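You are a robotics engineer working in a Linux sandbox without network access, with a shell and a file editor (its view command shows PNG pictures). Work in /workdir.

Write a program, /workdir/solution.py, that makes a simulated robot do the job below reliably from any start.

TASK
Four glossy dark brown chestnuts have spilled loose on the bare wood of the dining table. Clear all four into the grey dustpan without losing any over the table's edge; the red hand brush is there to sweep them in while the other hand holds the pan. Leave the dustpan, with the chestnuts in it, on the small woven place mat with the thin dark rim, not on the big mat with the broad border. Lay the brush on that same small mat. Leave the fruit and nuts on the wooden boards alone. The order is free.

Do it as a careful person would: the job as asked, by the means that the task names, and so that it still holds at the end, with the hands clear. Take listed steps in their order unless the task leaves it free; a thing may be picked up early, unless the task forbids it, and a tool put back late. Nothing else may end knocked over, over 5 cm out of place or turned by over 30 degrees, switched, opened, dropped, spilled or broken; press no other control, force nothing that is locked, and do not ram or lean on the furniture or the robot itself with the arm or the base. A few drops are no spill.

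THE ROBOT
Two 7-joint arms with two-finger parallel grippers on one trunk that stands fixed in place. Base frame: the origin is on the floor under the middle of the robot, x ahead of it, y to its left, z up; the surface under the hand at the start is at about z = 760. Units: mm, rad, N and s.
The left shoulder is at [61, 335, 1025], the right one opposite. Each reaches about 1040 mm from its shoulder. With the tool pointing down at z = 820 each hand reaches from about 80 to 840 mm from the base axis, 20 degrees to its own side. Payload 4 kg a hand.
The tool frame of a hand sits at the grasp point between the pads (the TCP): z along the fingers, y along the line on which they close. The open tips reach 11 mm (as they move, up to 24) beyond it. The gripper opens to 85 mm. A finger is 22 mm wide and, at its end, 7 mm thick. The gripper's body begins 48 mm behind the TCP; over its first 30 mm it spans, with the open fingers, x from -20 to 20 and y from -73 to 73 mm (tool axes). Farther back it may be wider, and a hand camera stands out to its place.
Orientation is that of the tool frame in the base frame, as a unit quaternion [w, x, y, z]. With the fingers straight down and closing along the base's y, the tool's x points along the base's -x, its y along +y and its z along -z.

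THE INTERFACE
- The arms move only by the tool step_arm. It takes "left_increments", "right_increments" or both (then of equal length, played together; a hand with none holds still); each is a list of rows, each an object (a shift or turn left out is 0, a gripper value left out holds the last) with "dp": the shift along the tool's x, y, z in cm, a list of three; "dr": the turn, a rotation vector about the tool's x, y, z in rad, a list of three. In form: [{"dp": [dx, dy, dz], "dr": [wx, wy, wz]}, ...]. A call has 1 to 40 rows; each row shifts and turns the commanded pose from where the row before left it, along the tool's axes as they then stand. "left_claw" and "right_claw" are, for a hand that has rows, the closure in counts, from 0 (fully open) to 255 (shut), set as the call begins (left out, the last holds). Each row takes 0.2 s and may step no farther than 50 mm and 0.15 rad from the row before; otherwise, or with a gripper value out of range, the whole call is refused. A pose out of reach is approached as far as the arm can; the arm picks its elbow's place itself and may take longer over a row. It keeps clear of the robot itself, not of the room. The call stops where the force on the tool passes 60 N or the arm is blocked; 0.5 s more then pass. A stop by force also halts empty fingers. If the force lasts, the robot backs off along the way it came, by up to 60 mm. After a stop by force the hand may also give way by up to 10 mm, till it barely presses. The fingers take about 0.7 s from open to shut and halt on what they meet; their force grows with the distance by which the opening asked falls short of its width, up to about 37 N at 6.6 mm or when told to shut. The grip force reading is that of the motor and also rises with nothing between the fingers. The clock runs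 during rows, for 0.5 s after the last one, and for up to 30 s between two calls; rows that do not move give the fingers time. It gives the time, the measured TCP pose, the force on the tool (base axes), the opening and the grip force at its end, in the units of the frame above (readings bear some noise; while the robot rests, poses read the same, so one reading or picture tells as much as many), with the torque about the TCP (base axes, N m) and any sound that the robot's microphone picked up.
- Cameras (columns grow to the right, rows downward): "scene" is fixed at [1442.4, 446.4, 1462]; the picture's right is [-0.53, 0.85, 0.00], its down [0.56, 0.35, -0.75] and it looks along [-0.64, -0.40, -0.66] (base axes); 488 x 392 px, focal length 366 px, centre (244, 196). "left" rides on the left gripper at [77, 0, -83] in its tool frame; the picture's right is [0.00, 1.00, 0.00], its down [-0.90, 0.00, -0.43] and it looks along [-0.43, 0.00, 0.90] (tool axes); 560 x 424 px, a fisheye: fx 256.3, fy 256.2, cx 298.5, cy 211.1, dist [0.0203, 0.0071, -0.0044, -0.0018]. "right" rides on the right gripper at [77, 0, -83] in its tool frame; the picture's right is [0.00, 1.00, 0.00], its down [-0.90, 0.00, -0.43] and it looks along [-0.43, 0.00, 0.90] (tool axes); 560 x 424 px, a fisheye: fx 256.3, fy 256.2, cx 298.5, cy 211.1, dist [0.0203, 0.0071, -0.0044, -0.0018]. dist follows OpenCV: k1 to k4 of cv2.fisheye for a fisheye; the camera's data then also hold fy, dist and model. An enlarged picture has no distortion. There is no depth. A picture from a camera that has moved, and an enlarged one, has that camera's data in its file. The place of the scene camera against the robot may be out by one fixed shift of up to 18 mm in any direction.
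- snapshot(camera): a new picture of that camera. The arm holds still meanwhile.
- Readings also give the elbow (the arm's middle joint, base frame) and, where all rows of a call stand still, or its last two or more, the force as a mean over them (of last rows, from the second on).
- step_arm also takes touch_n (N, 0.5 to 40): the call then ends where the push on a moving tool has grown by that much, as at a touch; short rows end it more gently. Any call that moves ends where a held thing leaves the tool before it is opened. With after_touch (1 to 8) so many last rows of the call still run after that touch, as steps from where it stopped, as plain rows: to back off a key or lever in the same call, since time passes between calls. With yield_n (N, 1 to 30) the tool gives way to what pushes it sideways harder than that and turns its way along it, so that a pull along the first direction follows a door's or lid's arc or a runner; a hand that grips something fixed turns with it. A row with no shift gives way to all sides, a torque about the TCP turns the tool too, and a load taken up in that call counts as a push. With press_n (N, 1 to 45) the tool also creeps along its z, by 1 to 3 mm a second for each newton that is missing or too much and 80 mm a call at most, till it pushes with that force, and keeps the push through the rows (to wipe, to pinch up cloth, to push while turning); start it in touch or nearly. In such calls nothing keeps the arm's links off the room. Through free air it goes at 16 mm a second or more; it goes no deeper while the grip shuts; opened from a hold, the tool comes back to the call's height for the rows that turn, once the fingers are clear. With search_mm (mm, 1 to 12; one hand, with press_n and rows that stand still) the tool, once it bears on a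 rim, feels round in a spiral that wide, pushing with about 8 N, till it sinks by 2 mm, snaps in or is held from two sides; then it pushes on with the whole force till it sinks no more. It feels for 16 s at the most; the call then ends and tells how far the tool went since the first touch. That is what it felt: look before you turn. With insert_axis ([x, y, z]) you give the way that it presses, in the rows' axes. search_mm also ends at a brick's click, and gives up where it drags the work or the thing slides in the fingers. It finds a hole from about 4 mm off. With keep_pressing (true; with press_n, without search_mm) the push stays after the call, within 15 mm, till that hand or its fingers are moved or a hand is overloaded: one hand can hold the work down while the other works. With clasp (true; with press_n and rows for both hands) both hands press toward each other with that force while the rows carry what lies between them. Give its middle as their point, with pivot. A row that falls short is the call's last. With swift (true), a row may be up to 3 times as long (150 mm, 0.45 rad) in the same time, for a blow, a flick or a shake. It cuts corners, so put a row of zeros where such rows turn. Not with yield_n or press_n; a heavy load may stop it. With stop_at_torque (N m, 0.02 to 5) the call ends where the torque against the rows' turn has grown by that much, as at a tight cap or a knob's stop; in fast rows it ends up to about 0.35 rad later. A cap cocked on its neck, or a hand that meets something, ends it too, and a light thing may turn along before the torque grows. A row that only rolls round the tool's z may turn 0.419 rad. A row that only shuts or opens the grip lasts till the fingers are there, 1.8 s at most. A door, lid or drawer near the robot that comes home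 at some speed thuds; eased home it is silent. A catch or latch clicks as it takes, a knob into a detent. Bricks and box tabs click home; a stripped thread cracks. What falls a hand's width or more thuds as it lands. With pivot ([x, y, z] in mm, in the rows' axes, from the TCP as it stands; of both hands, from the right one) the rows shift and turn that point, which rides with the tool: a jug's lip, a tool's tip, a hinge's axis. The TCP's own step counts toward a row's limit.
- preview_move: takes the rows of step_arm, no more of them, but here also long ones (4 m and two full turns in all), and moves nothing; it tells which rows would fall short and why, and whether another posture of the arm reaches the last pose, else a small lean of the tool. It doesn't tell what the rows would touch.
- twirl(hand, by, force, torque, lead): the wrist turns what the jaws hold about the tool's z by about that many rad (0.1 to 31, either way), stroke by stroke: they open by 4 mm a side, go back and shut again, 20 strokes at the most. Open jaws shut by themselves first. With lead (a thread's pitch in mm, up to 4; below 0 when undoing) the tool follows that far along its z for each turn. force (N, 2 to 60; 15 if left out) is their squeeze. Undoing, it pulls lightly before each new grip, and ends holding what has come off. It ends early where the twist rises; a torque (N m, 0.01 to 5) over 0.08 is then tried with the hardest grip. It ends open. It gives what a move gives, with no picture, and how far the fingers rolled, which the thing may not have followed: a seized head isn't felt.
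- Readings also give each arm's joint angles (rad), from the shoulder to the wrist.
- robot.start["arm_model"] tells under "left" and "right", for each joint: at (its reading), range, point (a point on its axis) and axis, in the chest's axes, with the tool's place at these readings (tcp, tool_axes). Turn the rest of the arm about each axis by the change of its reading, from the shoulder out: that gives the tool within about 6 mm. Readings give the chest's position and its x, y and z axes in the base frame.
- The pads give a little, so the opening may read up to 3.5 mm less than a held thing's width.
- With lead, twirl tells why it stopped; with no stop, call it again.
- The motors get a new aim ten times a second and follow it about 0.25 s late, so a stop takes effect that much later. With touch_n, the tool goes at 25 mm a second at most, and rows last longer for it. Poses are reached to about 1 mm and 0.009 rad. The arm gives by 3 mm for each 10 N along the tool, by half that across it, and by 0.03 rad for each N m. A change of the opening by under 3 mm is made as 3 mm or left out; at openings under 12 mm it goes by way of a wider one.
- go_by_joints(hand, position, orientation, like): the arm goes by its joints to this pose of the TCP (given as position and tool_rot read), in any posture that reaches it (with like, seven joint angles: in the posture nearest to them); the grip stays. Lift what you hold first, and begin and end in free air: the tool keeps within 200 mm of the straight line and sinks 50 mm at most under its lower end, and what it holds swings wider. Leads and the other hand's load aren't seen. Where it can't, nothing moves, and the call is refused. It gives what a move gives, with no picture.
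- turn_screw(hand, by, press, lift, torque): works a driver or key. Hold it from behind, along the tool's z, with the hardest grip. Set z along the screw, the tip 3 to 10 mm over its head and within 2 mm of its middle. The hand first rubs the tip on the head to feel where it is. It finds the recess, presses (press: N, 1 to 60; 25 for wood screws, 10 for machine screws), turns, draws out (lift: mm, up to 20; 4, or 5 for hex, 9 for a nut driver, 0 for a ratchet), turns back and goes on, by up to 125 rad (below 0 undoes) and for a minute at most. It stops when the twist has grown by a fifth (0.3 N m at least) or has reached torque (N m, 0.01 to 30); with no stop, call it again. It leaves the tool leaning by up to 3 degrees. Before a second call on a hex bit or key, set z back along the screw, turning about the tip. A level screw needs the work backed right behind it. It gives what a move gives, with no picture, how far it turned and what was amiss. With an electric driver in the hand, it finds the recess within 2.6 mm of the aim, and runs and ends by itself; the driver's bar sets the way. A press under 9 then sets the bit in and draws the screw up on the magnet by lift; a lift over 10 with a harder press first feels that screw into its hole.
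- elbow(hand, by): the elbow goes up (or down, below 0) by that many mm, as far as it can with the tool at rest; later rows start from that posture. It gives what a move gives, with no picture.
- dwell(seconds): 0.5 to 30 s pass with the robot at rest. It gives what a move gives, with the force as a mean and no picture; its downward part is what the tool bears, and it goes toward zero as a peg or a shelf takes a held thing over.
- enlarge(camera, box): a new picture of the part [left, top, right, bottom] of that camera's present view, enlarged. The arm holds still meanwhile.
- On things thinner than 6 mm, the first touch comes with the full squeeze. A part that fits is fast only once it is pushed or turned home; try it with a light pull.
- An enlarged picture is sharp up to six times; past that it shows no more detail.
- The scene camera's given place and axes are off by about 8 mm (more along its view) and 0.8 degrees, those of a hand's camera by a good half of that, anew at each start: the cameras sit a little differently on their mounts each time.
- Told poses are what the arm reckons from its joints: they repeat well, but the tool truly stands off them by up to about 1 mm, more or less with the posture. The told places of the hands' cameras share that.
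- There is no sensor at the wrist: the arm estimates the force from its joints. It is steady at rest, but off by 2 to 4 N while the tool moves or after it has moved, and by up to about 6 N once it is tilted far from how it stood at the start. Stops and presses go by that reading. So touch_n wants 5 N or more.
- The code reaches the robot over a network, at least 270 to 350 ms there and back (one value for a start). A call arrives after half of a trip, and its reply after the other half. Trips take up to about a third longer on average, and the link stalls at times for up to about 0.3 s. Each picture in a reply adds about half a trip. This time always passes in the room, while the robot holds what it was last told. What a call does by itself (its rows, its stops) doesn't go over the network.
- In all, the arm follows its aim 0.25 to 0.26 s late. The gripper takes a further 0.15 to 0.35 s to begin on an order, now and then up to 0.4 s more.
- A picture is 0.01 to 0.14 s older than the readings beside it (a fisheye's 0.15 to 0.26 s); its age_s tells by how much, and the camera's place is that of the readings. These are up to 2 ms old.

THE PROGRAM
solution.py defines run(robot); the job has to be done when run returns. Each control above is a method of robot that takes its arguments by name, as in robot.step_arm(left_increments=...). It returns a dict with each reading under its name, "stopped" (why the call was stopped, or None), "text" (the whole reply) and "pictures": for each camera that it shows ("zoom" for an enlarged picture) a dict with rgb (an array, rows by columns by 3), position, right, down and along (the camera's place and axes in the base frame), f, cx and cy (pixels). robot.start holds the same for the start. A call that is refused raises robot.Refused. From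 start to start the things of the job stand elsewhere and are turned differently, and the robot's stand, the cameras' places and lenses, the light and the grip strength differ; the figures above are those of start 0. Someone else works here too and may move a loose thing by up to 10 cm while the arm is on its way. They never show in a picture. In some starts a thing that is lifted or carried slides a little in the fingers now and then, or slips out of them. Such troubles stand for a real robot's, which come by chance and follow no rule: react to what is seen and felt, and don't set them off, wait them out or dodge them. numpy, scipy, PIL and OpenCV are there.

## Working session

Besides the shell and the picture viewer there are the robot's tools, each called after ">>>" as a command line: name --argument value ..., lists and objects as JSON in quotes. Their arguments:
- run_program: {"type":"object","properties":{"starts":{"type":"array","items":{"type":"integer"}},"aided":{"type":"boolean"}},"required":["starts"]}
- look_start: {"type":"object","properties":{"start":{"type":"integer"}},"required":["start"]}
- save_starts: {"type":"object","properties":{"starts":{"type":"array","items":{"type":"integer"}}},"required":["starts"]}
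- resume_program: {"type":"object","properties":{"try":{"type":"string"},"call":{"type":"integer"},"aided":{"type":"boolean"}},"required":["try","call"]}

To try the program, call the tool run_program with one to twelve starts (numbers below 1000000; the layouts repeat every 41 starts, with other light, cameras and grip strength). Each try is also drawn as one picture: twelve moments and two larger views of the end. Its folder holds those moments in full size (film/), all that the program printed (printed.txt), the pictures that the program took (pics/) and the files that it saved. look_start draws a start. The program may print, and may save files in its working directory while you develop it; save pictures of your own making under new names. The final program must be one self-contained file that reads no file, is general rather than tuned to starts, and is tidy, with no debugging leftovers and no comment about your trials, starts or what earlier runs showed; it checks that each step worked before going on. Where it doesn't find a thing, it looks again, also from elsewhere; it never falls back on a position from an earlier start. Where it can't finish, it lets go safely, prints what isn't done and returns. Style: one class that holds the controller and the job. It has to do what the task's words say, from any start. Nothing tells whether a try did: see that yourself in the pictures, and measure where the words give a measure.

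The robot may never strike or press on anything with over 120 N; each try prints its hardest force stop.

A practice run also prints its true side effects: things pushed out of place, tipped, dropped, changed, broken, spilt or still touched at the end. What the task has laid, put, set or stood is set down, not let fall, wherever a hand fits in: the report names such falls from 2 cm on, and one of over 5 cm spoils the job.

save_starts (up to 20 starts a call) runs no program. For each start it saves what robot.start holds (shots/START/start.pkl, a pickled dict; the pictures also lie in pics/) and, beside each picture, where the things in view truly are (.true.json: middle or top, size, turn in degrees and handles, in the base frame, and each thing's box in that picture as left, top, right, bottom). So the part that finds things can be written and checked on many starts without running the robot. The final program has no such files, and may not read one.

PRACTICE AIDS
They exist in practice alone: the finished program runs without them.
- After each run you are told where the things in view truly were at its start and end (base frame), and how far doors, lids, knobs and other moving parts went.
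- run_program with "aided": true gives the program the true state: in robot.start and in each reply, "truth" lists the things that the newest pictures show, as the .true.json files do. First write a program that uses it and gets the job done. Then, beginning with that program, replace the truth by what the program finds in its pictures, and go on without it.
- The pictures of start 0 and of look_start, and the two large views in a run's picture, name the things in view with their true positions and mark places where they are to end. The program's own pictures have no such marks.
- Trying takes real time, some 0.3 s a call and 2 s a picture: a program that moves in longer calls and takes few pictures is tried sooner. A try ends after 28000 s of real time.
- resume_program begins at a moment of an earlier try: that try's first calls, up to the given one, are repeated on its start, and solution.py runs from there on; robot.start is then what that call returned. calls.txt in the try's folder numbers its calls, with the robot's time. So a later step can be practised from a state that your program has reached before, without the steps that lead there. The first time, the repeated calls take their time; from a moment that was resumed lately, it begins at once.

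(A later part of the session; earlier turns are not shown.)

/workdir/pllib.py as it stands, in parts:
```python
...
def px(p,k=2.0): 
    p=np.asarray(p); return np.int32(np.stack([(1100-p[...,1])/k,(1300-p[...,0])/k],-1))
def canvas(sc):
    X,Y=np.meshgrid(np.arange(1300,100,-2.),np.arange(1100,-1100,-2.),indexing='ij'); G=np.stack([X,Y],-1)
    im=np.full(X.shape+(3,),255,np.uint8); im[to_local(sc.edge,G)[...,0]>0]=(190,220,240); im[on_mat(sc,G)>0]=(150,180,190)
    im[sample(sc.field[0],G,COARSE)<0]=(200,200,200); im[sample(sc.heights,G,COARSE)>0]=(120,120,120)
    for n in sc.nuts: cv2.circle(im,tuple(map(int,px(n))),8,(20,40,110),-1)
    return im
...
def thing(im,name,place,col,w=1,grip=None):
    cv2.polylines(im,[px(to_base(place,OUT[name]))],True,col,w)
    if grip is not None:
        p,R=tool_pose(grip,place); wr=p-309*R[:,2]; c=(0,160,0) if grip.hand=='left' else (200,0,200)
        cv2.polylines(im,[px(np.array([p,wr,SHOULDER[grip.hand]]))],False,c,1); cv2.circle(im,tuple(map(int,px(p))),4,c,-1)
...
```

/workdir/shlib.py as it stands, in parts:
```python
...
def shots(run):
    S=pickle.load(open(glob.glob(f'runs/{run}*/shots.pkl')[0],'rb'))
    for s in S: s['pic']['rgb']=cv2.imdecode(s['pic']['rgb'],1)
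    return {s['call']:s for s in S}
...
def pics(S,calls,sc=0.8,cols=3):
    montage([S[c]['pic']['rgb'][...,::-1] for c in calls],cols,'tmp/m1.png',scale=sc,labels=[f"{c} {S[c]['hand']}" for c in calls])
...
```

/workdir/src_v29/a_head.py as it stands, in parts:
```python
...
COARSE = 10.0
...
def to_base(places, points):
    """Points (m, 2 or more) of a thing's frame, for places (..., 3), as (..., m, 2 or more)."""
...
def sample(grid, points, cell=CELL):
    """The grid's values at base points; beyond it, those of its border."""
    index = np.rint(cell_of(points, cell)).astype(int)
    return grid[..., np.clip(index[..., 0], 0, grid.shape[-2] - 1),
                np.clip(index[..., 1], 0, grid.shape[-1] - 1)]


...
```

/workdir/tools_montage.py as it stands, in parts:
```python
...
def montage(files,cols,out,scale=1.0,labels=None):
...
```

```bash
cd /workdir; cat src/d_job.py
```

```text
# ---------------------------------------------------------------- the job

TRAVEL = 1020.0        # height at which an empty hand goes from place to place
LOW = 11.0             # how far a carried thing is lifted
HIGH = 32.0            # and how far over chestnuts and edges, enough for one that droops
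OPENING = 40.0         # how much wider than a grip the fingers open
PARKED = {"left": (1.1, 520), "right": (-1.1, 520)}
LOOKOUTS = [(0, 500), (-0.7, 520), (-0.85, 720), (-0.25, 720), (0.4, 720), (0.75, 520)]
MORE_LOOKOUTS = [(0.2, 420), (-0.45, 400), (-0.55, 740), (0.1, 740), (0.8, 720)]


def lookout(hand, azimuth, radius):
    """A pose from which the hand's camera looks straight down."""
    return np.append(SHOULDER[hand][:2] + radius * heading(azimuth), 1120), upright(azimuth, 0.4)


def within_reach(hand, position, rotation):
    """The pose, shifted toward the shoulder or away from it as far as the arm needs."""
    outward = (position - WRIST * rotation[:, 2] - SHOULDER[hand]) * [1, 1, 0]
    shifts = np.arange(-200, 201, 5.0)
    spots = position + shifts[:, None] * outward / length(outward)
    slack = posture(hand, spots, rotation)[3]
    return spots[np.argmax(np.minimum(slack, 12) - 0.01 * np.abs(shifts))], rotation


def joints_near(hand, position, rotation):
    """Rough joint angles of the posture with the elbow up."""
    wrist, elbow, roll, _ = posture(hand, position, rotation)
    upper, fore = (elbow - SHOULDER[hand]) / UPPER_ARM, (wrist - elbow) / length(wrist - elbow)
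    azimuth = np.arctan2(*(wrist - SHOULDER[hand])[1::-1])
    radial = np.append(heading(azimuth), 0)
    lean = [np.arctan2(link @ radial, link[2]) % (2 * np.pi) for link in (fore, rotation[:, 2])]
    lift = np.arctan2(upper @ radial, upper[2])
    sign = 1 if hand == "right" else -1
    return [sign * azimuth, lift, 0, lean[0] - lift, 0, lean[1] - lean[0], sign * roll]


class Sweeper:
    """Moves the arms, keeps track of what lies on the table, and does the job."""

    def __init__(self, robot):
        self.robot = robot
        self.reading = robot.start
        self.scene = None
        self.things = {}
        self.snags, self.refused = [], []
        self.misses = np.zeros((0, 2))
        self.carries = 0
        self.mat_home, self.slipped = None, False

    # ------------------------------------------------------------ arms

    def pose(self, hand):
        w, x, y, z = self.reading[hand + "_tool_rot"]
        return (np.array(self.reading[hand + "_position"], float),
                Rotation.from_quat([x, y, z, w]).as_matrix())

    def held_by(self, hand):
        return next((t for t in self.things.values() if t.grip and t.grip.hand == hand), None)

    def rows(self, hand, poses, step=45.0, swing=0.14):
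        position, rotation = self.pose(hand)
        rows = []
        for spot, axes in poses:
            spin = Rotation.from_matrix(rotation.T @ axes).as_rotvec()
            count = int(max(length(spot - position) / step, length(spin) / swing)) + 1
            for _ in range(count):
                rows.append({"dp": ((spot - position) @ rotation / count / 10).tolist(),
                             "dr": (spin / count).tolist()})
                rotation = rotation @ turn(spin / count)
            position = spot
        return rows

    def play(self, rows, **options):
        """Play rows for one hand or both; tells whether they were stopped."""
        count = max(map(len, rows.values())) + 1
        for first in range(0, count, 40):
            self.reading = self.robot.step_arm(**options, **{
                hand + "_increments": (own + [{}] * count)[first:min(first + 40, count)]
                for hand, own in rows.items()})
            self.follow_grips()
            if self.reading["stopped"]:
                return True
        return False

    def follow_grips(self):
        """Held things go with the hands, unless they have slipped out."""
        for name, thing in self.things.items():
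            if thing.grip:
                position, rotation = self.pose(thing.grip.hand)
                yaw = np.arctan2(rotation[0, 1], -rotation[1, 1]) - thing.grip.yaw
                thing.place = in_frame([*position[:2], yaw], *-thing.grip.point[:2], 0)
                if self.reading[thing.grip.hand + "_finger_gap"] < 0.35 * thing.grip.width:
                    thing.grip, self.slipped = None, True
                    raise RuntimeError(f"the {name} slipped out of the fingers")

    def move(self, hand, poses, step=45.0, swing=0.14, **options):
        stopped = self.play({hand: self.rows(hand, poses, step, swing)}, **options)
        position, rotation = self.pose(hand)
        if stopped or length(position - poses[-1][0]) > 12 or np.trace(
                rotation.T @ poses[-1][1]) < 2.99:
            self.note_snag(hand, position, rotation)
            raise RuntimeError(f"the {hand} hand didn't get there: {self.reading['stopped']}")

    def note_snag(self, hand, position, rotation):
        """A pose at which a hand fails for the second time is kept out of later plans."""
        if any(other == hand and length(spot - position) < 40 for other, spot in self.snags):
            self.refused.append((hand, position, rotation))
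        self.snags.append((hand, position))

    def check_reach(self, thing, poses):
        """Make sure that the arm can take a held thing through poses."""
        hand, poses = thing.grip.hand, poses[::-1][::len(poses) // 30 + 1][::-1]
        preview = self.robot.preview_move(**{hand + "_increments": self.rows(hand, poses, 1e4, 9)})
        miss = re.search(r"fall short\D*(\d+)", preview["text"])
        if miss:
            self.note_snag(hand, *poses[min(int(miss.group(1)), len(poses)) - 1])
            raise RuntimeError(f"the {hand} arm can't take the {thing.grip.name} that way")

    def set_fingers(self, hand, gap):
        self.play({hand: [{}] * 4}, **{hand + "_claw": int(np.clip(3 * (85 - gap), 0, 255))})

    def rise(self, hand):
        position, rotation = self.pose(hand)
        if position[2] < TRAVEL - 20:
            self.play({hand: self.rows(hand, [
                within_reach(hand, position + [0, 0, 60], rotation),
                within_reach(hand, np.append(position[:2], TRAVEL), rotation)])})

    def go_by_joints(self, hand, position, rotation):
        x, y, z, w = Rotation.from_matrix(rotation).as_quat().tolist()
        self.reading = self.robot.go_by_joints(
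            hand=hand, position=position.tolist(), orientation=[w, x, y, z],
            like=[float(angle) for angle in joints_near(hand, position, rotation)])

    def travel(self, hand, position, rotation):
        """Take an empty hand to a pose through the free air above all things."""
        self.rise(hand)
        above = within_reach(hand, np.append(position[:2], max(position[2], TRAVEL)), rotation)
        try:
            self.go_by_joints(hand, *above)
        except self.robot.Refused:
            self.play({hand: self.rows(hand, [above])})
            self.go_by_joints(hand, *above)
        if length(self.pose(hand)[0] - position) > 12:
            self.move(hand, [within_reach(hand, position, rotation)])

    def make_room(self, hand):
        """Park the other hand at its side, unless it holds something."""
        other = HANDS[hand == "left"]
        parked = lookout(other, *PARKED[other])
        if not self.held_by(other) and length(self.pose(other)[0] - parked[0]) > 30:
            self.travel(other, *parked)

    # ------------------------------------------------------------ looking

    def view(self, hand):
        other = HANDS[hand == "left"]
        arm = arm_balls(other, *self.pose(other), self.reading[other + "_finger_gap"],
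                        np.array(self.reading[other + "_elbow"], float))
        picture = self.robot.snapshot(camera=hand)["pictures"][hand]
        return make_view(picture, arm * [1, 1, 1, 1.35] + [0, 0, TABLE, 0],
                         (*self.pose(hand), self.reading[hand + "_finger_gap"]))

    def look_around(self, lookouts):
        for hand in HANDS:
            self.rise(hand)
        for hand in HANDS[::-1] if self.pose("right")[0][1] > -150 else HANDS:
            self.travel(hand, *lookout(hand, *lookouts[0]))
        views = [self.view(hand) for hand in HANDS]
        for spot in lookouts[1:]:
            self.play({hand: self.rows(hand, [lookout(hand, *spot)]) for hand in HANDS})
            views += [self.view(hand) for hand in HANDS]
        return views

    def look_at(self, point):
        hand = min(HANDS, key=lambda hand: length(point - SHOULDER[hand][:2]))
        offset = point - SHOULDER[hand][:2]
        self.make_room(hand)
        self.travel(hand, *lookout(hand, np.arctan2(offset[1], offset[0]),
                                   np.clip(length(offset) - 20, 290, 740)))
        return self.view(hand)

    def survey(self):
        """With empty hands, find the table's edge, the things and all that is in the way."""
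        views = self.look_around(LOOKOUTS)
        edge = find_edge(views)
        wanted = ((to_local(edge, COARSE_GRID)[..., 0] > -180) & (length(COARSE_GRID) < 1050)
                  & (COARSE_GRID[..., 0] > np.where(np.abs(COARSE_GRID[..., 1]) < 450, 220, 120)))
        for _ in range(4):
            thin = wanted & (sum(view.weight[::4, ::4] for view in views) < 0.6)
            if thin.sum() < 100:
                break
            point = COARSE_GRID.reshape(-1, 2)[cv2.blur(np.float32(thin), (35, 35)).argmax()]
            views.append(self.look_at(point))
            wanted &= length(COARSE_GRID - point) > 200
        for again in (True, False):
            mat, fits = find_mat(views), {name: find_thing(views, name) for name in OTHER}
            missing = [name for name, found in {"mat": mat, **fits}.items() if found is None]
            if not missing:
                self.things = {name: SimpleNamespace(look=fit.look, place=fit.place, grip=None,
                                                     load=np.zeros((0, 2)))
                               for name, fit in fits.items()}
                self.scene = SimpleNamespace(edge=find_edge(views), mat=mat, refused=self.refused,
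                                             nuts=np.zeros((0, 2)))
                self.mat_home = self.mat_home if self.slipped else mat
                if self.count_chestnuts(views) or not again:
                    break
            if not again:
                raise RuntimeError("can't find the " + " or the ".join(missing))
            views += self.look_around(MORE_LOOKOUTS)
        self.scene.field = obstacle_field(find_heights(
            views, self.scene.edge,
            [(thing.look, thing.place) for thing in self.things.values()] + [("mat", mat)]
            + [("chestnut", (*nut, 0)) for nut in self.scene.nuts]))

    def count_chestnuts(self, views):
        """Bring the chestnuts up to date; tells whether all are accounted for."""
        scene, pan, brush = self.scene, self.things["pan"], self.things["brush"]
        score, support, load = find_chestnuts(views, pan.place, brush)
        pan.load = pan.load if load is None else load
        score[(to_local(scene.edge, GRID)[..., 0] < 5) | (length(GRID) > 1150)] = 0
        found = peaks(score, 0.4, 10)
        found = found[(length(found[:, None, :2] - self.misses) < 15).sum(1) < 2]
        found[:, 2] += 0.15 * (nearest(found[:, :2], scene.nuts) < 30)
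        found = found[np.argsort(-found[:, 2])]
        for nut in scene.nuts[sample(support, scene.nuts) < 0.45]:
            found[length(found[:, :2] - nut) < 28, :2] = nut
        hidden = scene.nuts[(sample(support, scene.nuts) < 0.2) & (nearest(scene.nuts, found) > 30)]
        count = max(CHESTNUTS - len(pan.load) - len(hidden), (found[:, 2] > 0.7).sum())
        scene.nuts = np.concatenate([found[found[:, 2] > 0.48][:count, :2], hidden])
        return len(scene.nuts) + len(pan.load) >= CHESTNUTS

    def glance(self, **names):
        """Look at things, each by the hand that is over it; tells whether all is where it was."""
        views, same = [self.view(hand) for hand in names.values()], True
        for name, view in zip(names, views):
            thing = self.things[name]
            fit = refine([view], thing.look, thing.place)
            if thing.grip:
                shifted = name == "pan" and way_between(fit.place, thing.place) > 25
                if thing.grip.work and (shifted or fit.quality < 0.6):
                    raise RuntimeError(f"the {name} has shifted in the fingers")
                continue
            if fit.quality < 0.6 or way_between(fit.place, thing.place) > 25:
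                fit, same = find_thing(views, name), False
            if fit is None:
                raise RuntimeError(f"the {name} isn't where it was")
            thing.look, thing.place = fit.look, fit.place
        before = self.scene.nuts
        known = len(before) + len(self.things["pan"].load)
        if not self.count_chestnuts(views) and known >= CHESTNUTS:
            raise RuntimeError("a chestnut isn't where it was")
        return same and (nearest(self.scene.nuts, before) < 25).all()

    # ------------------------------------------------------------ handling

    def ground(self, thing, places):
        """The height of what a thing would stand on at places."""
        foot = to_base(places, PAN_FOOT if thing.look == "pan" else BODIES[thing.look].foot)
        return MAT_HEIGHT * (on_mat(self.scene, foot).max(-1) > 0)

    def held_pose(self, thing, place, lift, pitch=0.0):
        """The hand's pose for a thing lifted that far off the table, its front raised by pitch."""
        position, rotation = tool_pose(thing.grip, place, thing.sag + lift)
        return position, turn(np.append(-pitch * heading(place[2] + np.pi / 2), 0)) @ rotation

    def take(self, grip):
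        """Grip a thing; tells whether it was still where the plan had it."""
        thing, hand = self.things[grip.name], grip.hand
        position, rotation = tool_pose(grip, thing.place)
        try:
            self.travel(hand, position - 110 * rotation[:, 2] + [0, 0, 50], rotation)
        except self.robot.Refused:
            self.note_snag(hand, position, rotation)
            raise
        self.set_fingers(hand, grip.width + OPENING)
        if not self.glance(**{grip.name: hand}):
            return False
        position, rotation = tool_pose(grip, thing.place, self.ground(thing, thing.place))
        self.move(hand, [within_reach(hand, position + [0, 0, 55], rotation)])
        self.move(hand, [(position, rotation)], 5, touch_n=8)
        self.set_fingers(hand, 0)
        if not 0.5 * grip.width < self.reading[hand + "_finger_gap"] < grip.width + 6:
            self.set_fingers(hand, grip.width + OPENING)
            self.note_snag(hand, position, rotation)
            raise RuntimeError(f"the fingers missed the {grip.name}")
        thing.grip, thing.sag, thing.down = changed(grip), 0.0, True
        self.follow_grips()
        return self.glance(**{grip.name: hand})

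    def carry(self, thing, path):
        """Carry a thing along a path, just off the table but well over chestnuts and edges."""
        hand, loaded = thing.grip.hand, len(thing.load) > 0
        places = trace(np.concatenate([[thing.place], path[1:]]), 12.0 if loaded else 18.0)
        over = ((nut_gap(self.scene, thing.look, places) < 10)
                | (footing(self.scene, thing.look, places) < 0)
                | astride(self.scene, thing.look, places))
        lifts = np.where(ndimage.maximum_filter1d(over, 5), HIGH, LOW)
        pitch = 0.035 if loaded else 0.01
        poses = [self.held_pose(thing, place, lift, pitch) for place, lift in zip(places, lifts)]
        self.check_reach(thing, poses)
        thing.down = False
        self.move(hand, poses[:1], 8)
        self.move(hand, poses)
        self.carries += 1

    def lower(self, thing):
        """Lower a thing till it is borne; tells whether that was at the height expected.

        The hand is on its way down before it feels, or the joints' friction would pass for a
        touch. After an early touch it feels again from higher up, as bristles that drag are bent.
        """
        hand, ground, expected = thing.grip.hand, self.ground(thing, thing.place), thing.sag
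        pitch = -0.02 * (thing.look == "pan")
        position, rotation = self.held_pose(thing, thing.place, ground - expected, pitch)
        for lift in (0, 22):
            top = np.append(position[:2], self.pose(hand)[0][2] + lift)
            self.move(hand, [(top, rotation), (top - [0, 0, 3], rotation)], 8, 0.03)
            thing.down = self.play(
                {hand: self.rows(hand, [(position - [0, 0, 9], rotation)], 2)}, touch_n=6)
            thing.sag = max(self.pose(hand)[0][2] - position[2], -2)
            if thing.sag < expected + 4:
                break
        return thing.down and thing.sag < expected + 7

    def set_down(self, thing):
        """Stand a held thing on the table. Where that feels wrong, a chestnut may lie under it."""
        if nut_gap(self.scene, thing.look, thing.place) < -3:
            raise RuntimeError(f"a chestnut lies where the {thing.grip.name} was to stand")
        if not self.lower(thing):
            self.note_snag(thing.grip.hand, *self.pose(thing.grip.hand))
            self.slipped = True
            suspect = to_base(thing.place, BODIES[thing.look].middle)
            self.scene.nuts = np.concatenate([self.scene.nuts, suspect])
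            raise RuntimeError(f"the {thing.grip.name} has slid in the fingers or is on something")

    def release(self, thing):
        """Let a thing settle between the loosened fingers before they open."""
        grip, thing.grip = thing.grip, None
        for slack in (6, OPENING):
            self.set_fingers(grip.hand, grip.width + slack)
        self.rise(grip.hand)

    def follow(self, legs):
        """Go through the legs of a plan; tells whether the plan held to its end."""
        for leg in legs:
            thing = self.things[leg.grip.name]
            self.make_room(leg.grip.hand)
            if not thing.grip and not self.take(leg.grip):
                return False
            if way_between(trace(leg.path), thing.place).max() > 5:
                self.carry(thing, leg.path)
            if not thing.down and (leg.leave or thing.look == "pan"
                                   or footing(self.scene, thing.look, thing.place) > 0):
                self.set_down(thing)
            if leg.leave:
                self.release(thing)
        return True

    # ------------------------------------------------------------ sweeping

    def stroke(self, way, taken):
        """Push the chestnuts along with the bristles just off the table, then draw back."""
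        brush, pan = self.things["brush"], self.things["pan"]
        hand, face = brush.grip.hand, BODIES[brush.look].face
        places = line(brush.place, way.stroke[-1], 5.0)
        inside = PAN_LIP + face - to_local(pan.place, places)[:, 0] if way.inside else -100
        lifts = 3 + np.maximum(ndimage.maximum_filter1d(self.ground(brush, places), 7),
                               ramp(inside, -25, 5) * (4 + self.ground(pan, pan.place)))
        poses = [self.held_pose(brush, place, lift) for place, lift in zip(places, lifts)]
        self.check_reach(brush, poses)
        brush.down = False
        self.move(hand, poses[:1], 6)
        self.move(hand, poses, touch_n=15)
        nuts, self.scene.nuts = self.scene.nuts[taken], self.scene.nuts[~taken]
        nuts += way.direction * ((brush.place[:2] - nuts) @ way.direction + face + 13)[:, None]
        if way.inside:
            pan.load = np.concatenate([pan.load, to_local(pan.place, nuts)])
            self.carry(brush, plan_draw_out(self.scene, self.things)[0].path)
        else:
            self.carry(brush, places[[-1, -7]])
            self.scene.nuts = np.concatenate([self.scene.nuts, nuts])

    def sweep(self):
        """Plan and make one stroke; tells whether there was a way to do so."""
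        if not self.follow(plan_draw_out(self.scene, self.things)):
            return True
        plan = (plan_sweep(self.scene, self.things)
                or plan_sweep(changed(self.scene, field=self.scene.field + 15), self.things))
        if plan is None:
            return False
        way, legs = plan
        aims = self.scene.nuts[way.taken]
        if not self.follow(legs) or not self.glance(pan=way.pan_grip.hand, brush=way.grip.hand):
            return True
        if (nearest(aims, self.scene.nuts) > 18).any():
            return True
        self.stroke(way, nearest(self.scene.nuts, aims) <= 18)
        self.glance(pan=way.pan_grip.hand, brush=way.grip.hand)
        missed = self.scene.nuts[nearest(self.scene.nuts, aims) < 12]
        if len(missed):
            self.misses = np.concatenate([self.misses, missed])
            raise RuntimeError("the brush didn't move what looks like a chestnut")
        return True

    def let_go(self):
        """Set down whatever the hands hold, where it can stand, and lift them clear."""
        for thing in reversed(self.things.values()):
            for _ in range(4):
                with contextlib.suppress(RuntimeError, self.robot.Refused):
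                    if thing.grip:
                        self.find_rest(thing)
                        self.release(thing)
            with contextlib.suppress(RuntimeError, self.robot.Refused):
                if thing.grip and footing(self.scene, thing.look, thing.place) > -20:
                    self.lower(thing)
                    self.release(thing)
        for hand in HANDS:
            if not self.held_by(hand):
                self.rise(hand)

    def find_rest(self, thing):
        """Stand a held thing where it can be left."""
        if thing.grip.name == "brush":
            for leg in plan_draw_out(self.scene, self.things):
                self.carry(thing, leg.path)
        legs = plan_rest(self.scene, self.things, thing.grip.name)
        if legs is None:
            raise RuntimeError(f"there is no room for the {thing.grip.name}")
        for leg in legs:
            self.carry(thing, leg.path)
        if not thing.down:
            self.set_down(thing)

    def mat_shifted(self):
        """Whether a thing that slipped has pushed the mat out of its place."""
        return length(self.scene.mat[:2] - self.mat_home[:2]) > 35

    def drag_mat(self):
        """Put the mat back, with all that lies on it, by the tips of the shut fingers."""
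        plan = plan_drag(self.scene, self.things, self.mat_home)
        if plan is None:
            raise RuntimeError("there is no free spot to drag the mat by")
        grip, path = plan
        hand, (position, rotation) = grip.hand, tool_pose(grip, path[0])
        self.make_room(hand)
        self.travel(hand, position + [0, 0, 150], rotation)
        self.set_fingers(hand, 0)
        self.move(hand, [(position + [0, 0, 70], rotation)])
        self.move(hand, [(position + [0, 0, 8], rotation)], 5, touch_n=8)
        if self.play({hand: self.rows(hand, [(position - [0, 0, 15], rotation)], 2)}, touch_n=6):
            lift = self.pose(hand)[0][2] - position[2]
            rows = self.rows(hand, [tool_pose(grip, place, lift) for place in path])
            self.play({hand: [{}] * 10 + rows}, press_n=35)
        self.rise(hand)
        self.set_fingers(hand, OPENING)

    def undone(self):
        """What the last survey shows is left to do."""
        if self.scene is None:
            return ["the things weren't found"]
        left = [f"the {name} isn't on the small mat" for name, thing in self.things.items()
                if mat_margin(self.scene, thing.look, thing.place) < 0]
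        loose = max(CHESTNUTS - len(self.things["pan"].load), len(self.scene.nuts))
        return (left + [f"{loose} of the chestnuts not in the pan"] * (loose > 0)
                + ["the mat is out of its place"] * int(self.mat_shifted()))

    def work(self):
        for _ in range(30):
            if not len(self.scene.nuts) or not self.sweep():
                break
        for _ in range(6):
            if self.follow(plan_draw_out(self.scene, self.things)):
                legs = plan_tidy(self.scene, self.things)
                if legs is None:
                    raise RuntimeError("there is no way to the mat")
                if self.follow(legs):
                    break
        if self.mat_shifted() and not any(map(self.held_by, HANDS)):
            self.drag_mat()

    def run(self):
        idle = 0
        for _ in range(20):
            carries = self.carries
            try:
                self.survey()
                if not self.undone():
                    print("Done: the pan with the chestnuts and the brush are on the small mat.")
                    return
                self.work()
            except (RuntimeError, self.robot.Refused) as trouble:
                print(f"Looking again, as {trouble}.")
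            self.let_go()
            idle = idle + 1 if self.carries == carries else 0
            if idle == 5 or any(map(self.held_by, HANDS)):
                break
        print("Not done: " + "; ".join(self.undone() or ["the end wasn't checked"]) + ".")


def run(robot):
    Sweeper(robot).run()
```

```bash
cd /workdir; cat src/z_debug.py; cat simjob.py; cat shlib.py; cat lg.py
```

```text
# ======== debug wrapper (development builds only)
import pickle, time, traceback
_log = open('log.txt', 'w'); _shots = []; _times = {}; _calls = open('moves.txt', 'w')
def _ps(p): return f"({p[0]:.0f},{p[1]:.0f},{np.degrees(wrap(p[2])):.0f})"
def _gs(g): return f"{g.name}:{g.hand[0]}{tuple(int(x) for x in g.point[:2])}{'+' if abs(g.yaw)<.1 else '-' if g.yaw>3 else '>'}{g.tilt}"
def _L(s, *a): print(f"[{s.reading['time_s']:.0f} c{s.robot.n}]", *a, file=_log, flush=True)
class _Robot:
    def __init__(s, r): s.r = r; s.start = r.start; s.Refused = r.Refused; s.n = 0; s.truth = {}; s.job = None
    def __getattr__(s, k):
        def call(**a):
            t0 = time.time(); out = getattr(s.r, k)(**a); s.n += 1; _times[k] = _times.get(k, 0) + round(time.time() - t0, 1)
            if k == 'step_arm':
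                h = 'left' if 'left_increments' in a else 'right'
                print(s.n, out['time_s'], f'r{time.time()-t0:.1f}', h, len(a[h+'_increments']), a.get('touch_n', ''), out[h+'_position'], 'F', out[h+'_ft_force'], out[h+'_wrist_torque'], out[h+'_finger_gap'], (out['stopped'] or '')[:50], file=_calls, flush=True)
            if out.get('stopped') and 'as much as was asked' not in out['stopped']: print(f'   c{s.n} STOP', out['stopped'], file=_log)
            if k == 'preview_move' and 'every row' not in out['text']: print('   PREVIEW', out['text'][:260], file=_log)
            if k == 'snapshot':
                j = s.job; pic = dict(out['pictures'][a['camera']]); pic['rgb'] = cv2.imencode('.png', pic['rgb'])[1]
                s.truth = out.get('truth') or []
                _shots.append(dict(call=s.n, hand=a['camera'], pic=pic, truth=s.truth, reading={k: v for k, v in j.reading.items() if k not in ('pictures', 'truth')},
                                   things={n: changed(t) for n, t in j.things.items()}, nuts=None if j.scene is None else j.scene.nuts.copy()))
            return out
        return call
def _state(s):
    o = ' '.join(f"{t.look}{_ps(t.place)}" for t in s.things.values())
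    if s.scene is not None: o += ' nuts ' + ' '.join(f'({x:.0f},{y:.0f})' for x, y in s.scene.nuts) + ' load ' + ' '.join(f'({x:.0f},{y:.0f})' for x, y in s.things['pan'].load)
    return o
def _err(s, names):
    o = ''
    for n in names:
        for t in s.robot.truth:
            if t['name'] == {'pan': 'dustpan', 'brush': 'hand brush'}[n] and 'centre' in t:
                T = np.array([*t['centre'][:2], np.radians(t['yaw'])]); e = to_local(T, s.things[n].place)
                o += f" E{n}({e[0]:.0f},{e[1]:.0f},{np.degrees(wrap(s.things[n].place[2]-T[2])):.1f} z{t['centre'][2]:.0f} t{t.get('tilt')})"
    T = np.array([t['centre'][:2] for t in s.robot.truth if t['name'] == 'chestnut' and 'centre' in t]).reshape(-1, 2)
    if len(T): o += ' Enuts ' + ' '.join(f'{d:.0f}' for d in nearest(s.scene.nuts, T))
    return o
def _wrap(name, before=None, after=None):
    f = getattr(Sweeper, name)
    def g(s, *a, **k):
        if before and not (name == 'follow' and not a[0]): _L(s, name, before(s, *a))
        try: r = f(s, *a, **k)
        except Exception as e:
            if not getattr(e, 'seen', 0): _L(s, 'EXC in', name, repr(e)[:300], '|', _state(s)); e.seen = 1
            raise
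        if after: _L(s, name, after(s, r, *a, **k))
        return r
    setattr(Sweeper, name, g)
_wrap('survey', None, lambda s, r: _state(s) + ' mat' + _ps(s.scene.mat) + ' edge' + _ps(s.scene.edge))
_wrap('glance', None, lambda s, r, **n: f"{'ok' if r else 'CHANGED'} {_state(s).split(' nuts')[1]}" + _err(s, n))
_wrap('take', lambda s, g: _gs(g) + _ps(s.things[g.name].place))
_wrap('carry', None, lambda s, r, t, p: t.look + ' ' + ''.join(_ps(x) for x in p[1:]) + f" j{np.round(s.reading[t.grip.hand+'_joint angles'],1)}")
_wrap('stroke', lambda s, w, t: f"{'IN' if w.inside else 'gather'} {w.taken.sum()} cost {w.cost:.0f} {_ps(w.stroke[0])}->{_ps(w.stroke[-1])}", lambda s, r, w, t: f"sag {s.things['brush'].sag:.1f}")
_wrap('follow', lambda s, legs: ''.join((l.grip.name[0].upper() if l.grip.hand == 'left' else l.grip.name[0]) + '.' * l.leave for l in legs))
_wrap('look_at', lambda s, p: np.round(p))
_wrap('lower', None, lambda s, r, t: f"{'ok' if r else 'WRONG'} sag {t.sag:.1f}")
_wrap('let_go', lambda s: '')
_wrap('work')
_wrap('drag_mat', lambda s: _ps(s.scene.mat) + _ps(s.mat_home), lambda s, r: 'done')
_plans = []
def _keep(f):
    def g(scene, things, *a):
        t0 = time.time(); state = (f.__name__, changed(scene, field=np.int8(np.clip(scene.field[:34], -5, 120)), refused=list(scene.refused)), {n: changed(t) for n, t in things.items()})
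        r = f(scene, things, *a); _plans.append(state)
        if r is None or time.time() - t0 > 20: print(f'   {f.__name__} #{len(_plans)-1} {"NONE" if r is None else ""} {time.time()-t0:.0f}s', file=_log, flush=True)
        return r
    return g
plan_sweep, plan_tidy = _keep(plan_sweep), _keep(plan_tidy)
def run(robot):
    r = _Robot(robot); r.job = Sweeper(r); t0 = time.time()
    try: r.job.run()
    except Exception: traceback.print_exc(file=_log); print(traceback.format_exc()[-600:])
    finally:
        pickle.dump(_shots, open('shots.pkl', 'wb'))
        import gzip; pickle.dump(_plans, gzip.open('plans.pkl.gz', 'wb'))
        _L(r.job, f'END real {time.time()-t0:.0f}s pictures {len(_shots)} mem {__import__("resource").getrusage(0).ru_maxrss//1024} ' + ' '.join(f'{k} {v:.0f}' for k, v in _times.items()))
from pllib import *
import argparse
ap=argparse.ArgumentParser(); ap.add_argument('s',nargs='*',type=int); ap.add_argument('-v',action='store_true'); ap.add_argument('-p',type=int,default=0); ap.add_argument('-l',type=int,default=0)
A=ap.parse_args()
def short(legs): return ''.join((l.grip.name[0].upper() if l.grip.hand=='left' else l.grip.name[0])+('.' if l.leave else '') for l in legs)
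def drawlegs(sc,T,legs,way=None):
    im=canvas(sc)
    for n in T: thing(im,n,T[n].place,(0,0,0),2)
    for l in legs:
        for p in trace(l.path,60.): thing(im,l.grip.name,p,(255,150,150) if l.grip.name=='pan' else (150,150,255),1)
        thing(im,l.grip.name,l.path[-1],(255,0,0) if l.grip.name=='pan' else (0,0,255),2,l.grip)
    if way is not None: thing(im,'brush',way.stroke[-1],(0,200,255),2,way.grip)
    cv2.putText(im,short(legs),(10,30),0,1,(0,0,0),2)
    return im
def perturb(sc,T,rng):
    for _ in range(200):
        k=rng.integers(0,4); d=heading(rng.uniform(0,6.3))*rng.uniform(50,100)
        if k<2:
            n=('pan','brush')[k]; p=T[n].place+[*d,rng.uniform(-.4,.4)]; sp=make_space(sc,balls_of(T[OTHER[n]]))
            if min(thing_room(sp,n,p)[0],rest_room(sp,n,p))>0: T[n].place=p; return n
        else:
            i=rng.integers(0,4); p=sc.nuts[i]+d; sp=make_space(sc,np.concatenate([balls_of(t) for t in T.values()]))
            if on_table(sp,p)>28 and sample(sp.flats,p,COARSE).min()>15: sc.nuts[i]=p; return 'nut'
for s in A.s or range(41):
    sc,T=scene_of(s); o=f'{s:2d} '; t0=time.time(); ims=[]
    if A.p: o+=perturb(sc,T,np.random.default_rng(A.p*100+s))+' '
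    if A.l: T['brush'].look='brush, bristles '+('left' if A.l>0 else 'right')
    for it in range(12):
        if not len(sc.nuts): break
        r=plan_sweep(sc,T)
        if r is None: o+='FAIL'; ims.append(drawlegs(sc,T,[])); break
        way,legs=r; ims.append(drawlegs(sc,T,legs,way)); T=after(T,legs)
        o+=f"{short(legs)}[{'S' if way.inside else 'g'}{way.taken.sum()} {way.cost:.0f}] "
        d=way.stroke[-1,:2]-way.stroke[0,:2]; d/=length(d); face=BODIES[T['brush'].look].face
        if way.inside:
            T['pan'].load=np.concatenate([T['pan'].load,[(60,y) for y in to_local(way.pan,sc.nuts[way.taken])[:,1]]]); sc.nuts=sc.nuts[~way.taken]
            T['brush'].place=way.stroke[-1]-[*(d*(PAN_LIP+25-DEEP)),0]
        else:
            for i in np.flatnonzero(way.taken): sc.nuts[i]+=d*((way.stroke[-1,:2]-sc.nuts[i])@d+face+13)
            T['brush'].place=way.stroke[-1]-[*(d*30),0]
    else: o+='LOOP'
    if not len(sc.nuts):
        legs=plan_tidy(sc,T)
        if legs is None: o+='TIDYFAIL'; ims.append(drawlegs(sc,T,[]))
        else:
            ims.append(drawlegs(sc,T,legs)); T=after(T,legs); o+='| '+short(legs)+' m'+' '.join(f'{mat_margin(sc,t.look,t.place):.0f}' for t in T.values())
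    print(o,f'{time.time()-t0:.0f}s',flush=True)
    if A.v: montage(ims,3,f'tmp/p{s}.png',0.55)
import sys,time,pickle,glob,os,gzip
from svlib import crop,draw,tr,montage,show,q2m
exec(''.join(open(f'src/{n}.py').read() for n in ('a_head','b_vision','c_plan','d_job')))
np.set_printoptions(precision=1,suppress=True,linewidth=200)
def shots(run):
    S=pickle.load(open(glob.glob(f'runs/{run}*/shots.pkl')[0],'rb'))
    for s in S: s['pic']['rgb']=cv2.imdecode(s['pic']['rgb'],1)
    return {s['call']:s for s in S}
def view_of(s):
    class R:
        start=s['reading']
        def snapshot(self,camera): return {'pictures':{camera:s['pic']}}
    return Sweeper(R()).view(s['hand'])
def true(s,n): return [np.array([*t['centre'][:2],np.radians(t['yaw'])]) for t in s['truth'] if t['name']=={'pan':'dustpan','brush':'hand brush'}.get(n,n) and 'centre' in t]
def pics(S,calls,sc=0.8,cols=3):
    montage([S[c]['pic']['rgb'][...,::-1] for c in calls],cols,'tmp/m1.png',scale=sc,labels=[f"{c} {S[c]['hand']}" for c in calls])
def ps(p): return f"({p[0]:.0f},{p[1]:.0f},{np.degrees(wrap(p[2])):.0f})"
import sys,re,glob
# compact log: python3 lg.py RUNPREFIX [-g]  (-g keeps the glances)
for f in sorted(glob.glob(f'runs/{sys.argv[1]}/log.txt')):
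    print('==',f)
    for l in open(f):
        l=l.rstrip()
        if ' glance ok' in l and '-g' not in sys.argv: continue
        if '-b' in sys.argv and re.search(r'\] (take|carry|lower ok|stroke sag|follow|look_at|let_go)',l): continue
        l=re.sub(r' j\[.*','',l) if '-j' not in sys.argv else l
        print(l[:210])
```

```bash
cd /workdir; cat pllib.py; ls runs | tail -12; python3 lg.py '029_start8219' -b | head -60
```

```text
import sys,time,pickle,os
from svlib import *
exec(open('src/a_head.py').read()+open('src/b_vision.py').read()+open('src/c_plan.py').read())
if not os.path.exists('tmp/H7.pkl'):
    V,pan,br,m,E,P,H=world(7); pickle.dump((H,tr(7,'bamboo place mat')[0]),open('tmp/H7.pkl','wb'))
H7,M7=pickle.load(open('tmp/H7.pkl','rb'))
def scene_of(s):
    M=tr(s,'bamboo place mat')[0]
    loc=to_local(M,COARSE_GRID); src=to_base(M7,loc.reshape(-1,2)).reshape(loc.shape)
    H=sample(H7,src,COARSE); mat=M-[0,0,np.pi/2]
    e=to_local(mat,COARSE_GRID)
    H=np.where((e[...,0]<-325)&((e[...,0]<-430)|(e[...,1]<-20)),0,H)
    H[(COARSE_GRID[...,0]<230)&(np.abs(COARSE_GRID[...,1])<470)]=110
    H=np.float32(H)
    sc=SimpleNamespace(heights=H,field=obstacle_field(H),mat=mat,edge=in_frame(mat,-325,0,0),nuts=np.array(tr(s,'chestnut'))[:,:2],refused=[])
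    return sc,{n:SimpleNamespace(look=n,place=tr(s,k)[0],grip=None,load=np.zeros((0,2))) for n,k in (('pan','dustpan'),('brush','hand brush'))}
def px(p,k=2.0): 
    p=np.asarray(p); return np.int32(np.stack([(1100-p[...,1])/k,(1300-p[...,0])/k],-1))
def canvas(sc):
    X,Y=np.meshgrid(np.arange(1300,100,-2.),np.arange(1100,-1100,-2.),indexing='ij'); G=np.stack([X,Y],-1)
    im=np.full(X.shape+(3,),255,np.uint8); im[to_local(sc.edge,G)[...,0]>0]=(190,220,240); im[on_mat(sc,G)>0]=(150,180,190)
    im[sample(sc.field[0],G,COARSE)<0]=(200,200,200); im[sample(sc.heights,G,COARSE)>0]=(120,120,120)
    for n in sc.nuts: cv2.circle(im,tuple(map(int,px(n))),8,(20,40,110),-1)
    return im
OUT={'pan':[(171,122),(-43,122),(-43,11),(-171,11),(-171,-11),(-43,-11),(-43,-122),(171,-122)],'brush':[(142,18),(-24,18),(-24,10),(-141,10),(-141,-10),(-24,-10),(-24,-18),(142,-18)]}
def thing(im,name,place,col,w=1,grip=None):
    cv2.polylines(im,[px(to_base(place,OUT[name]))],True,col,w)
    if grip is not None:
        p,R=tool_pose(grip,place); wr=p-309*R[:,2]; c=(0,160,0) if grip.hand=='left' else (200,0,200)
        cv2.polylines(im,[px(np.array([p,wr,SHOULDER[grip.hand]]))],False,c,1); cv2.circle(im,tuple(map(int,px(p))),4,c,-1)
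def gs(g): return f"{g.hand[0]}{tuple(int(x) for x in g.point[:2])}{'+' if g.yaw==0 else '-' if g.yaw>3 else '>'}{g.tilt}"
def ps(p): return f"({p[0]:.0f},{p[1]:.0f},{np.degrees(wrap(p[2])):.0f})"
027_start4123
027_start4138
027_start4140
028_start4140
029_start8206
029_start8212
029_start8217
029_start8219
029_start8222
029_start8224
029_start8225
029_start8229
== runs/029_start8219/log.txt
[48 c24] survey pan(782,-800,120) brush(541,-514,-165) nuts (352,-682) (518,-328) (442,-318) (268,-505) load  mat(880,-267,135) edge(342,-340,-45)
[198 c85] stroke gather 1 cost 1420 (309,-640,-105)->(557,-706,-105)
[227 c101] stroke IN 1 cost 194 (538,-800,-0)->(540,-497,-0)
[258 c115] stroke gather 1 cost 1708 (182,-605,75)->(362,-653,75)
[283 c130] stroke gather 1 cost 1138 (296,-552,30)->(360,-662,30)
[306 c145] stroke gather 1 cost 682 (417,-722,90)->(544,-722,90)
[330 c160] stroke IN 1 cost 144 (538,-680,-0)->(539,-497,-0)
[374 c180] stroke gather 1 cost 3709 (559,-446,135)->(649,-356,135)
[412 c200] stroke gather 1 cost 2164 (499,-306,60)->(566,-345,60)
[434 c215] stroke gather 1 cost 1724 (514,-336,45)->(568,-391,45)
[604 c286] stroke IN 1 cost 1756 (663,-250,-45)->(534,-379,-45)
   plan_sweep #10 NONE 0s
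   plan_sweep #11 NONE 0s
   PREVIEW right hand would fall short: row 22 (row 22: the arm would meet the other arm; short by 8.0 mm and 0.017 rad; another posture of the arm reaches the last pose)
[620 c295] EXC in carry RuntimeError("the right arm can't take the pan that way") | pan(509,-491,45) brush(625,-288,-45) nuts (438,-318) load (37,-28) (83,4) (69,-28)
[685 c328] survey pan(505,-497,46) brush(676,-248,-44) nuts (442,-318) load (46,-30) (90,3) (76,-25) mat(880,-268,135) edge(342,-340,-45)
   plan_sweep #13 NONE 0s
   plan_sweep #14 NONE 0s
[806 c383] survey pan(898,-310,-30) brush(755,-127,31) nuts (442,-318) load (42,-27) (88,2) (75,-25) mat(880,-268,-45) edge(342,-340,-45)
   plan_sweep #16 NONE 0s
   plan_sweep #17 NONE 0s
[850 c405] survey pan(897,-310,-30) brush(753,-129,30) nuts (442,-318) load (42,-27) (88,2) (75,-25) mat(880,-268,-45) edge(342,-340,-45)
   plan_sweep #19 NONE 0s
   plan_sweep #20 NONE 0s
[894 c427] survey pan(897,-310,-30) brush(755,-127,30) nuts (442,-318) load (42,-27) (88,2) (75,-25) mat(880,-268,-45) edge(342,-340,-45)
   plan_sweep #22 NONE 0s
   plan_sweep #23 NONE 0s
[937 c449] survey pan(898,-311,-30) brush(755,-127,30) nuts (442,-318) load (41,-27) (89,0) (75,-25) mat(880,-268,135) edge(342,-340,-45)
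   plan_sweep #25 NONE 0s
   plan_sweep #26 NONE 0s
[980 c471] survey pan(897,-310,-30) brush(755,-127,30) nuts (442,-318) load (42,-27) (88,2) (75,-25) mat(880,-268,-45) edge(342,-340,-45)
   plan_sweep #28 NONE 0s
   plan_sweep #29 NONE 0s
[980 c471] END real 2557s pictures 150 mem 451 go_by_joints 377 snapshot 279 step_arm 1663 preview_move 144
```

```bash
cd /workdir; cat > pl2.py <<'EOF'
import gzip,glob
from pllib import *
def plans(run): return pickle.load(gzip.open(glob.glob(f'runs/{run}*/plans.pkl.gz')[0]))
def load(run,k):
    name,sc,T=plans(run)[k]
    f=np.full((76,)+sc.field.shape[1:],120,np.float32); f[:34]=sc.field; sc.field=f
    H=(f[:34]<0).sum(0)*10.; sc.heights=H
    for t in T.values():
        if t.grip is not None: pass
    return sc,T
def drawH(sc,T,box=None,k=2.0):
    im=canvas(sc)
    X,Y=np.meshgrid(np.arange(1300,100,-2.),np.arange(1100,-1100,-2.),indexing='ij'); G=np.stack([X,Y],-1)
    h=sample(sc.heights,G,COARSE); col=cv2.applyColorMap(np.uint8(np.clip(h*1.1,0,255)),cv2.COLORMAP_JET)
    im[h>0]=col[h>0]
    a=to_base(sc.edge,[(0,-1500),(0,1500)]); cv2.polylines(im,[px(a)],False,(0,0,0),1)
    for n in sc.nuts: cv2.circle(im,tuple(map(int,px(n))),8,(20,40,110),-1)
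    for n in T: thing(im,n,T[n].place,(0,0,0),2,T[n].grip)
    return im
EOF
cat > tmp/x.py <<'EOF'
from pl2 import *
ims=[]
for run,k in (('029_start8219',0),('029_start8219',13),('029_start8224',0),('029_start8224',14),('029_start8217',1)):
    sc,T=load(run,k); ims.append(drawH(sc,T)[:, 400:])
montage(ims,3,'tmp/m1.png',0.8)
EOF
python3 - < tmp/x.py
```

```text
(no output)
```

View /workdir/tmp/m1.png

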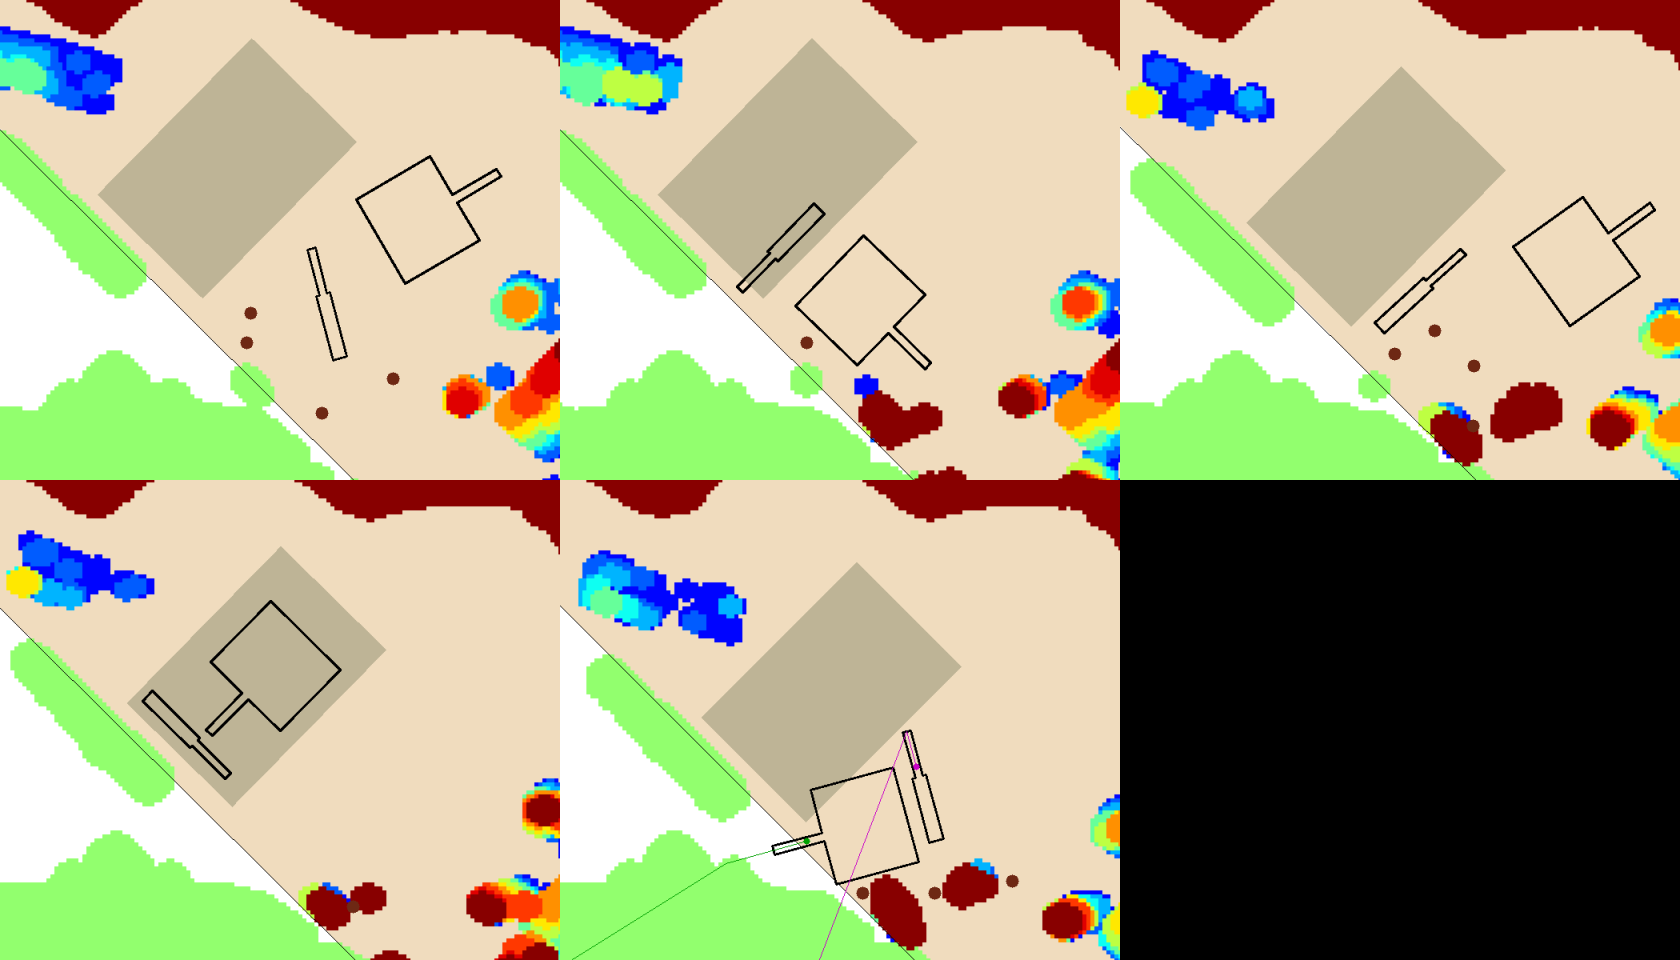

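```bash
cd /workdir; cat surveys.py | head -40; python3 lg.py '029_start8224' -b | head -5; cat > tmp/x.py <<'EOF'
from shlib import *
S=shots('029_start8224'); calls=sorted(S)[:14]; print(calls)
pics(S,[c for c in calls if S[c]['hand']=='right'],0.9,3)
EOF
python3 - < tmp/x.py
```

```text
from shlib import *
import re
def surveys(pat,first=2):
    for d in sorted(glob.glob(f'runs/{pat}')):
        if not os.path.exists(d+'/shots.pkl') or '018' in d[:9]: continue
        S=shots(d[5:]); a=0; n=0; M=next(true(S[c],'bamboo place mat')[0] for c in sorted(S) if true(S[c],'bamboo place mat'))
        E=in_frame(M-[0,0,np.pi/2],-325,0,0)
        for l in open(d+'/log.txt'):
            m=re.match(r'\[\d+ c(\d+)\] (survey|let_go)',l)
            if m and m[2]=='let_go': a=int(m[1])
            elif m and n<first: n+=1; yield d[5:]+f'#{n}',[S[c] for c in sorted(S) if a<c<=int(m[1])],E
== runs/029_start8224/log.txt
[47 c22] survey pan(684,-893,126) brush(575,-453,132) nuts (472,-488) (235,-582) (415,-388) (385,-585) load  mat(810,-340,135) edge(346,-344,-45)
[217 c84] stroke gather 1 cost 2064 (390,-505,-135)->(522,-637,-135)
[253 c104] stroke gather 1 cost 978 (449,-680,-75)->(774,-593,-75)
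[289 c120] stroke IN 1 cost 207 (788,-674,15)->(717,-408,15)
[3, 4, 6, 7, 9, 10, 12, 13, 15, 16, 18, 19, 22, 26]
```

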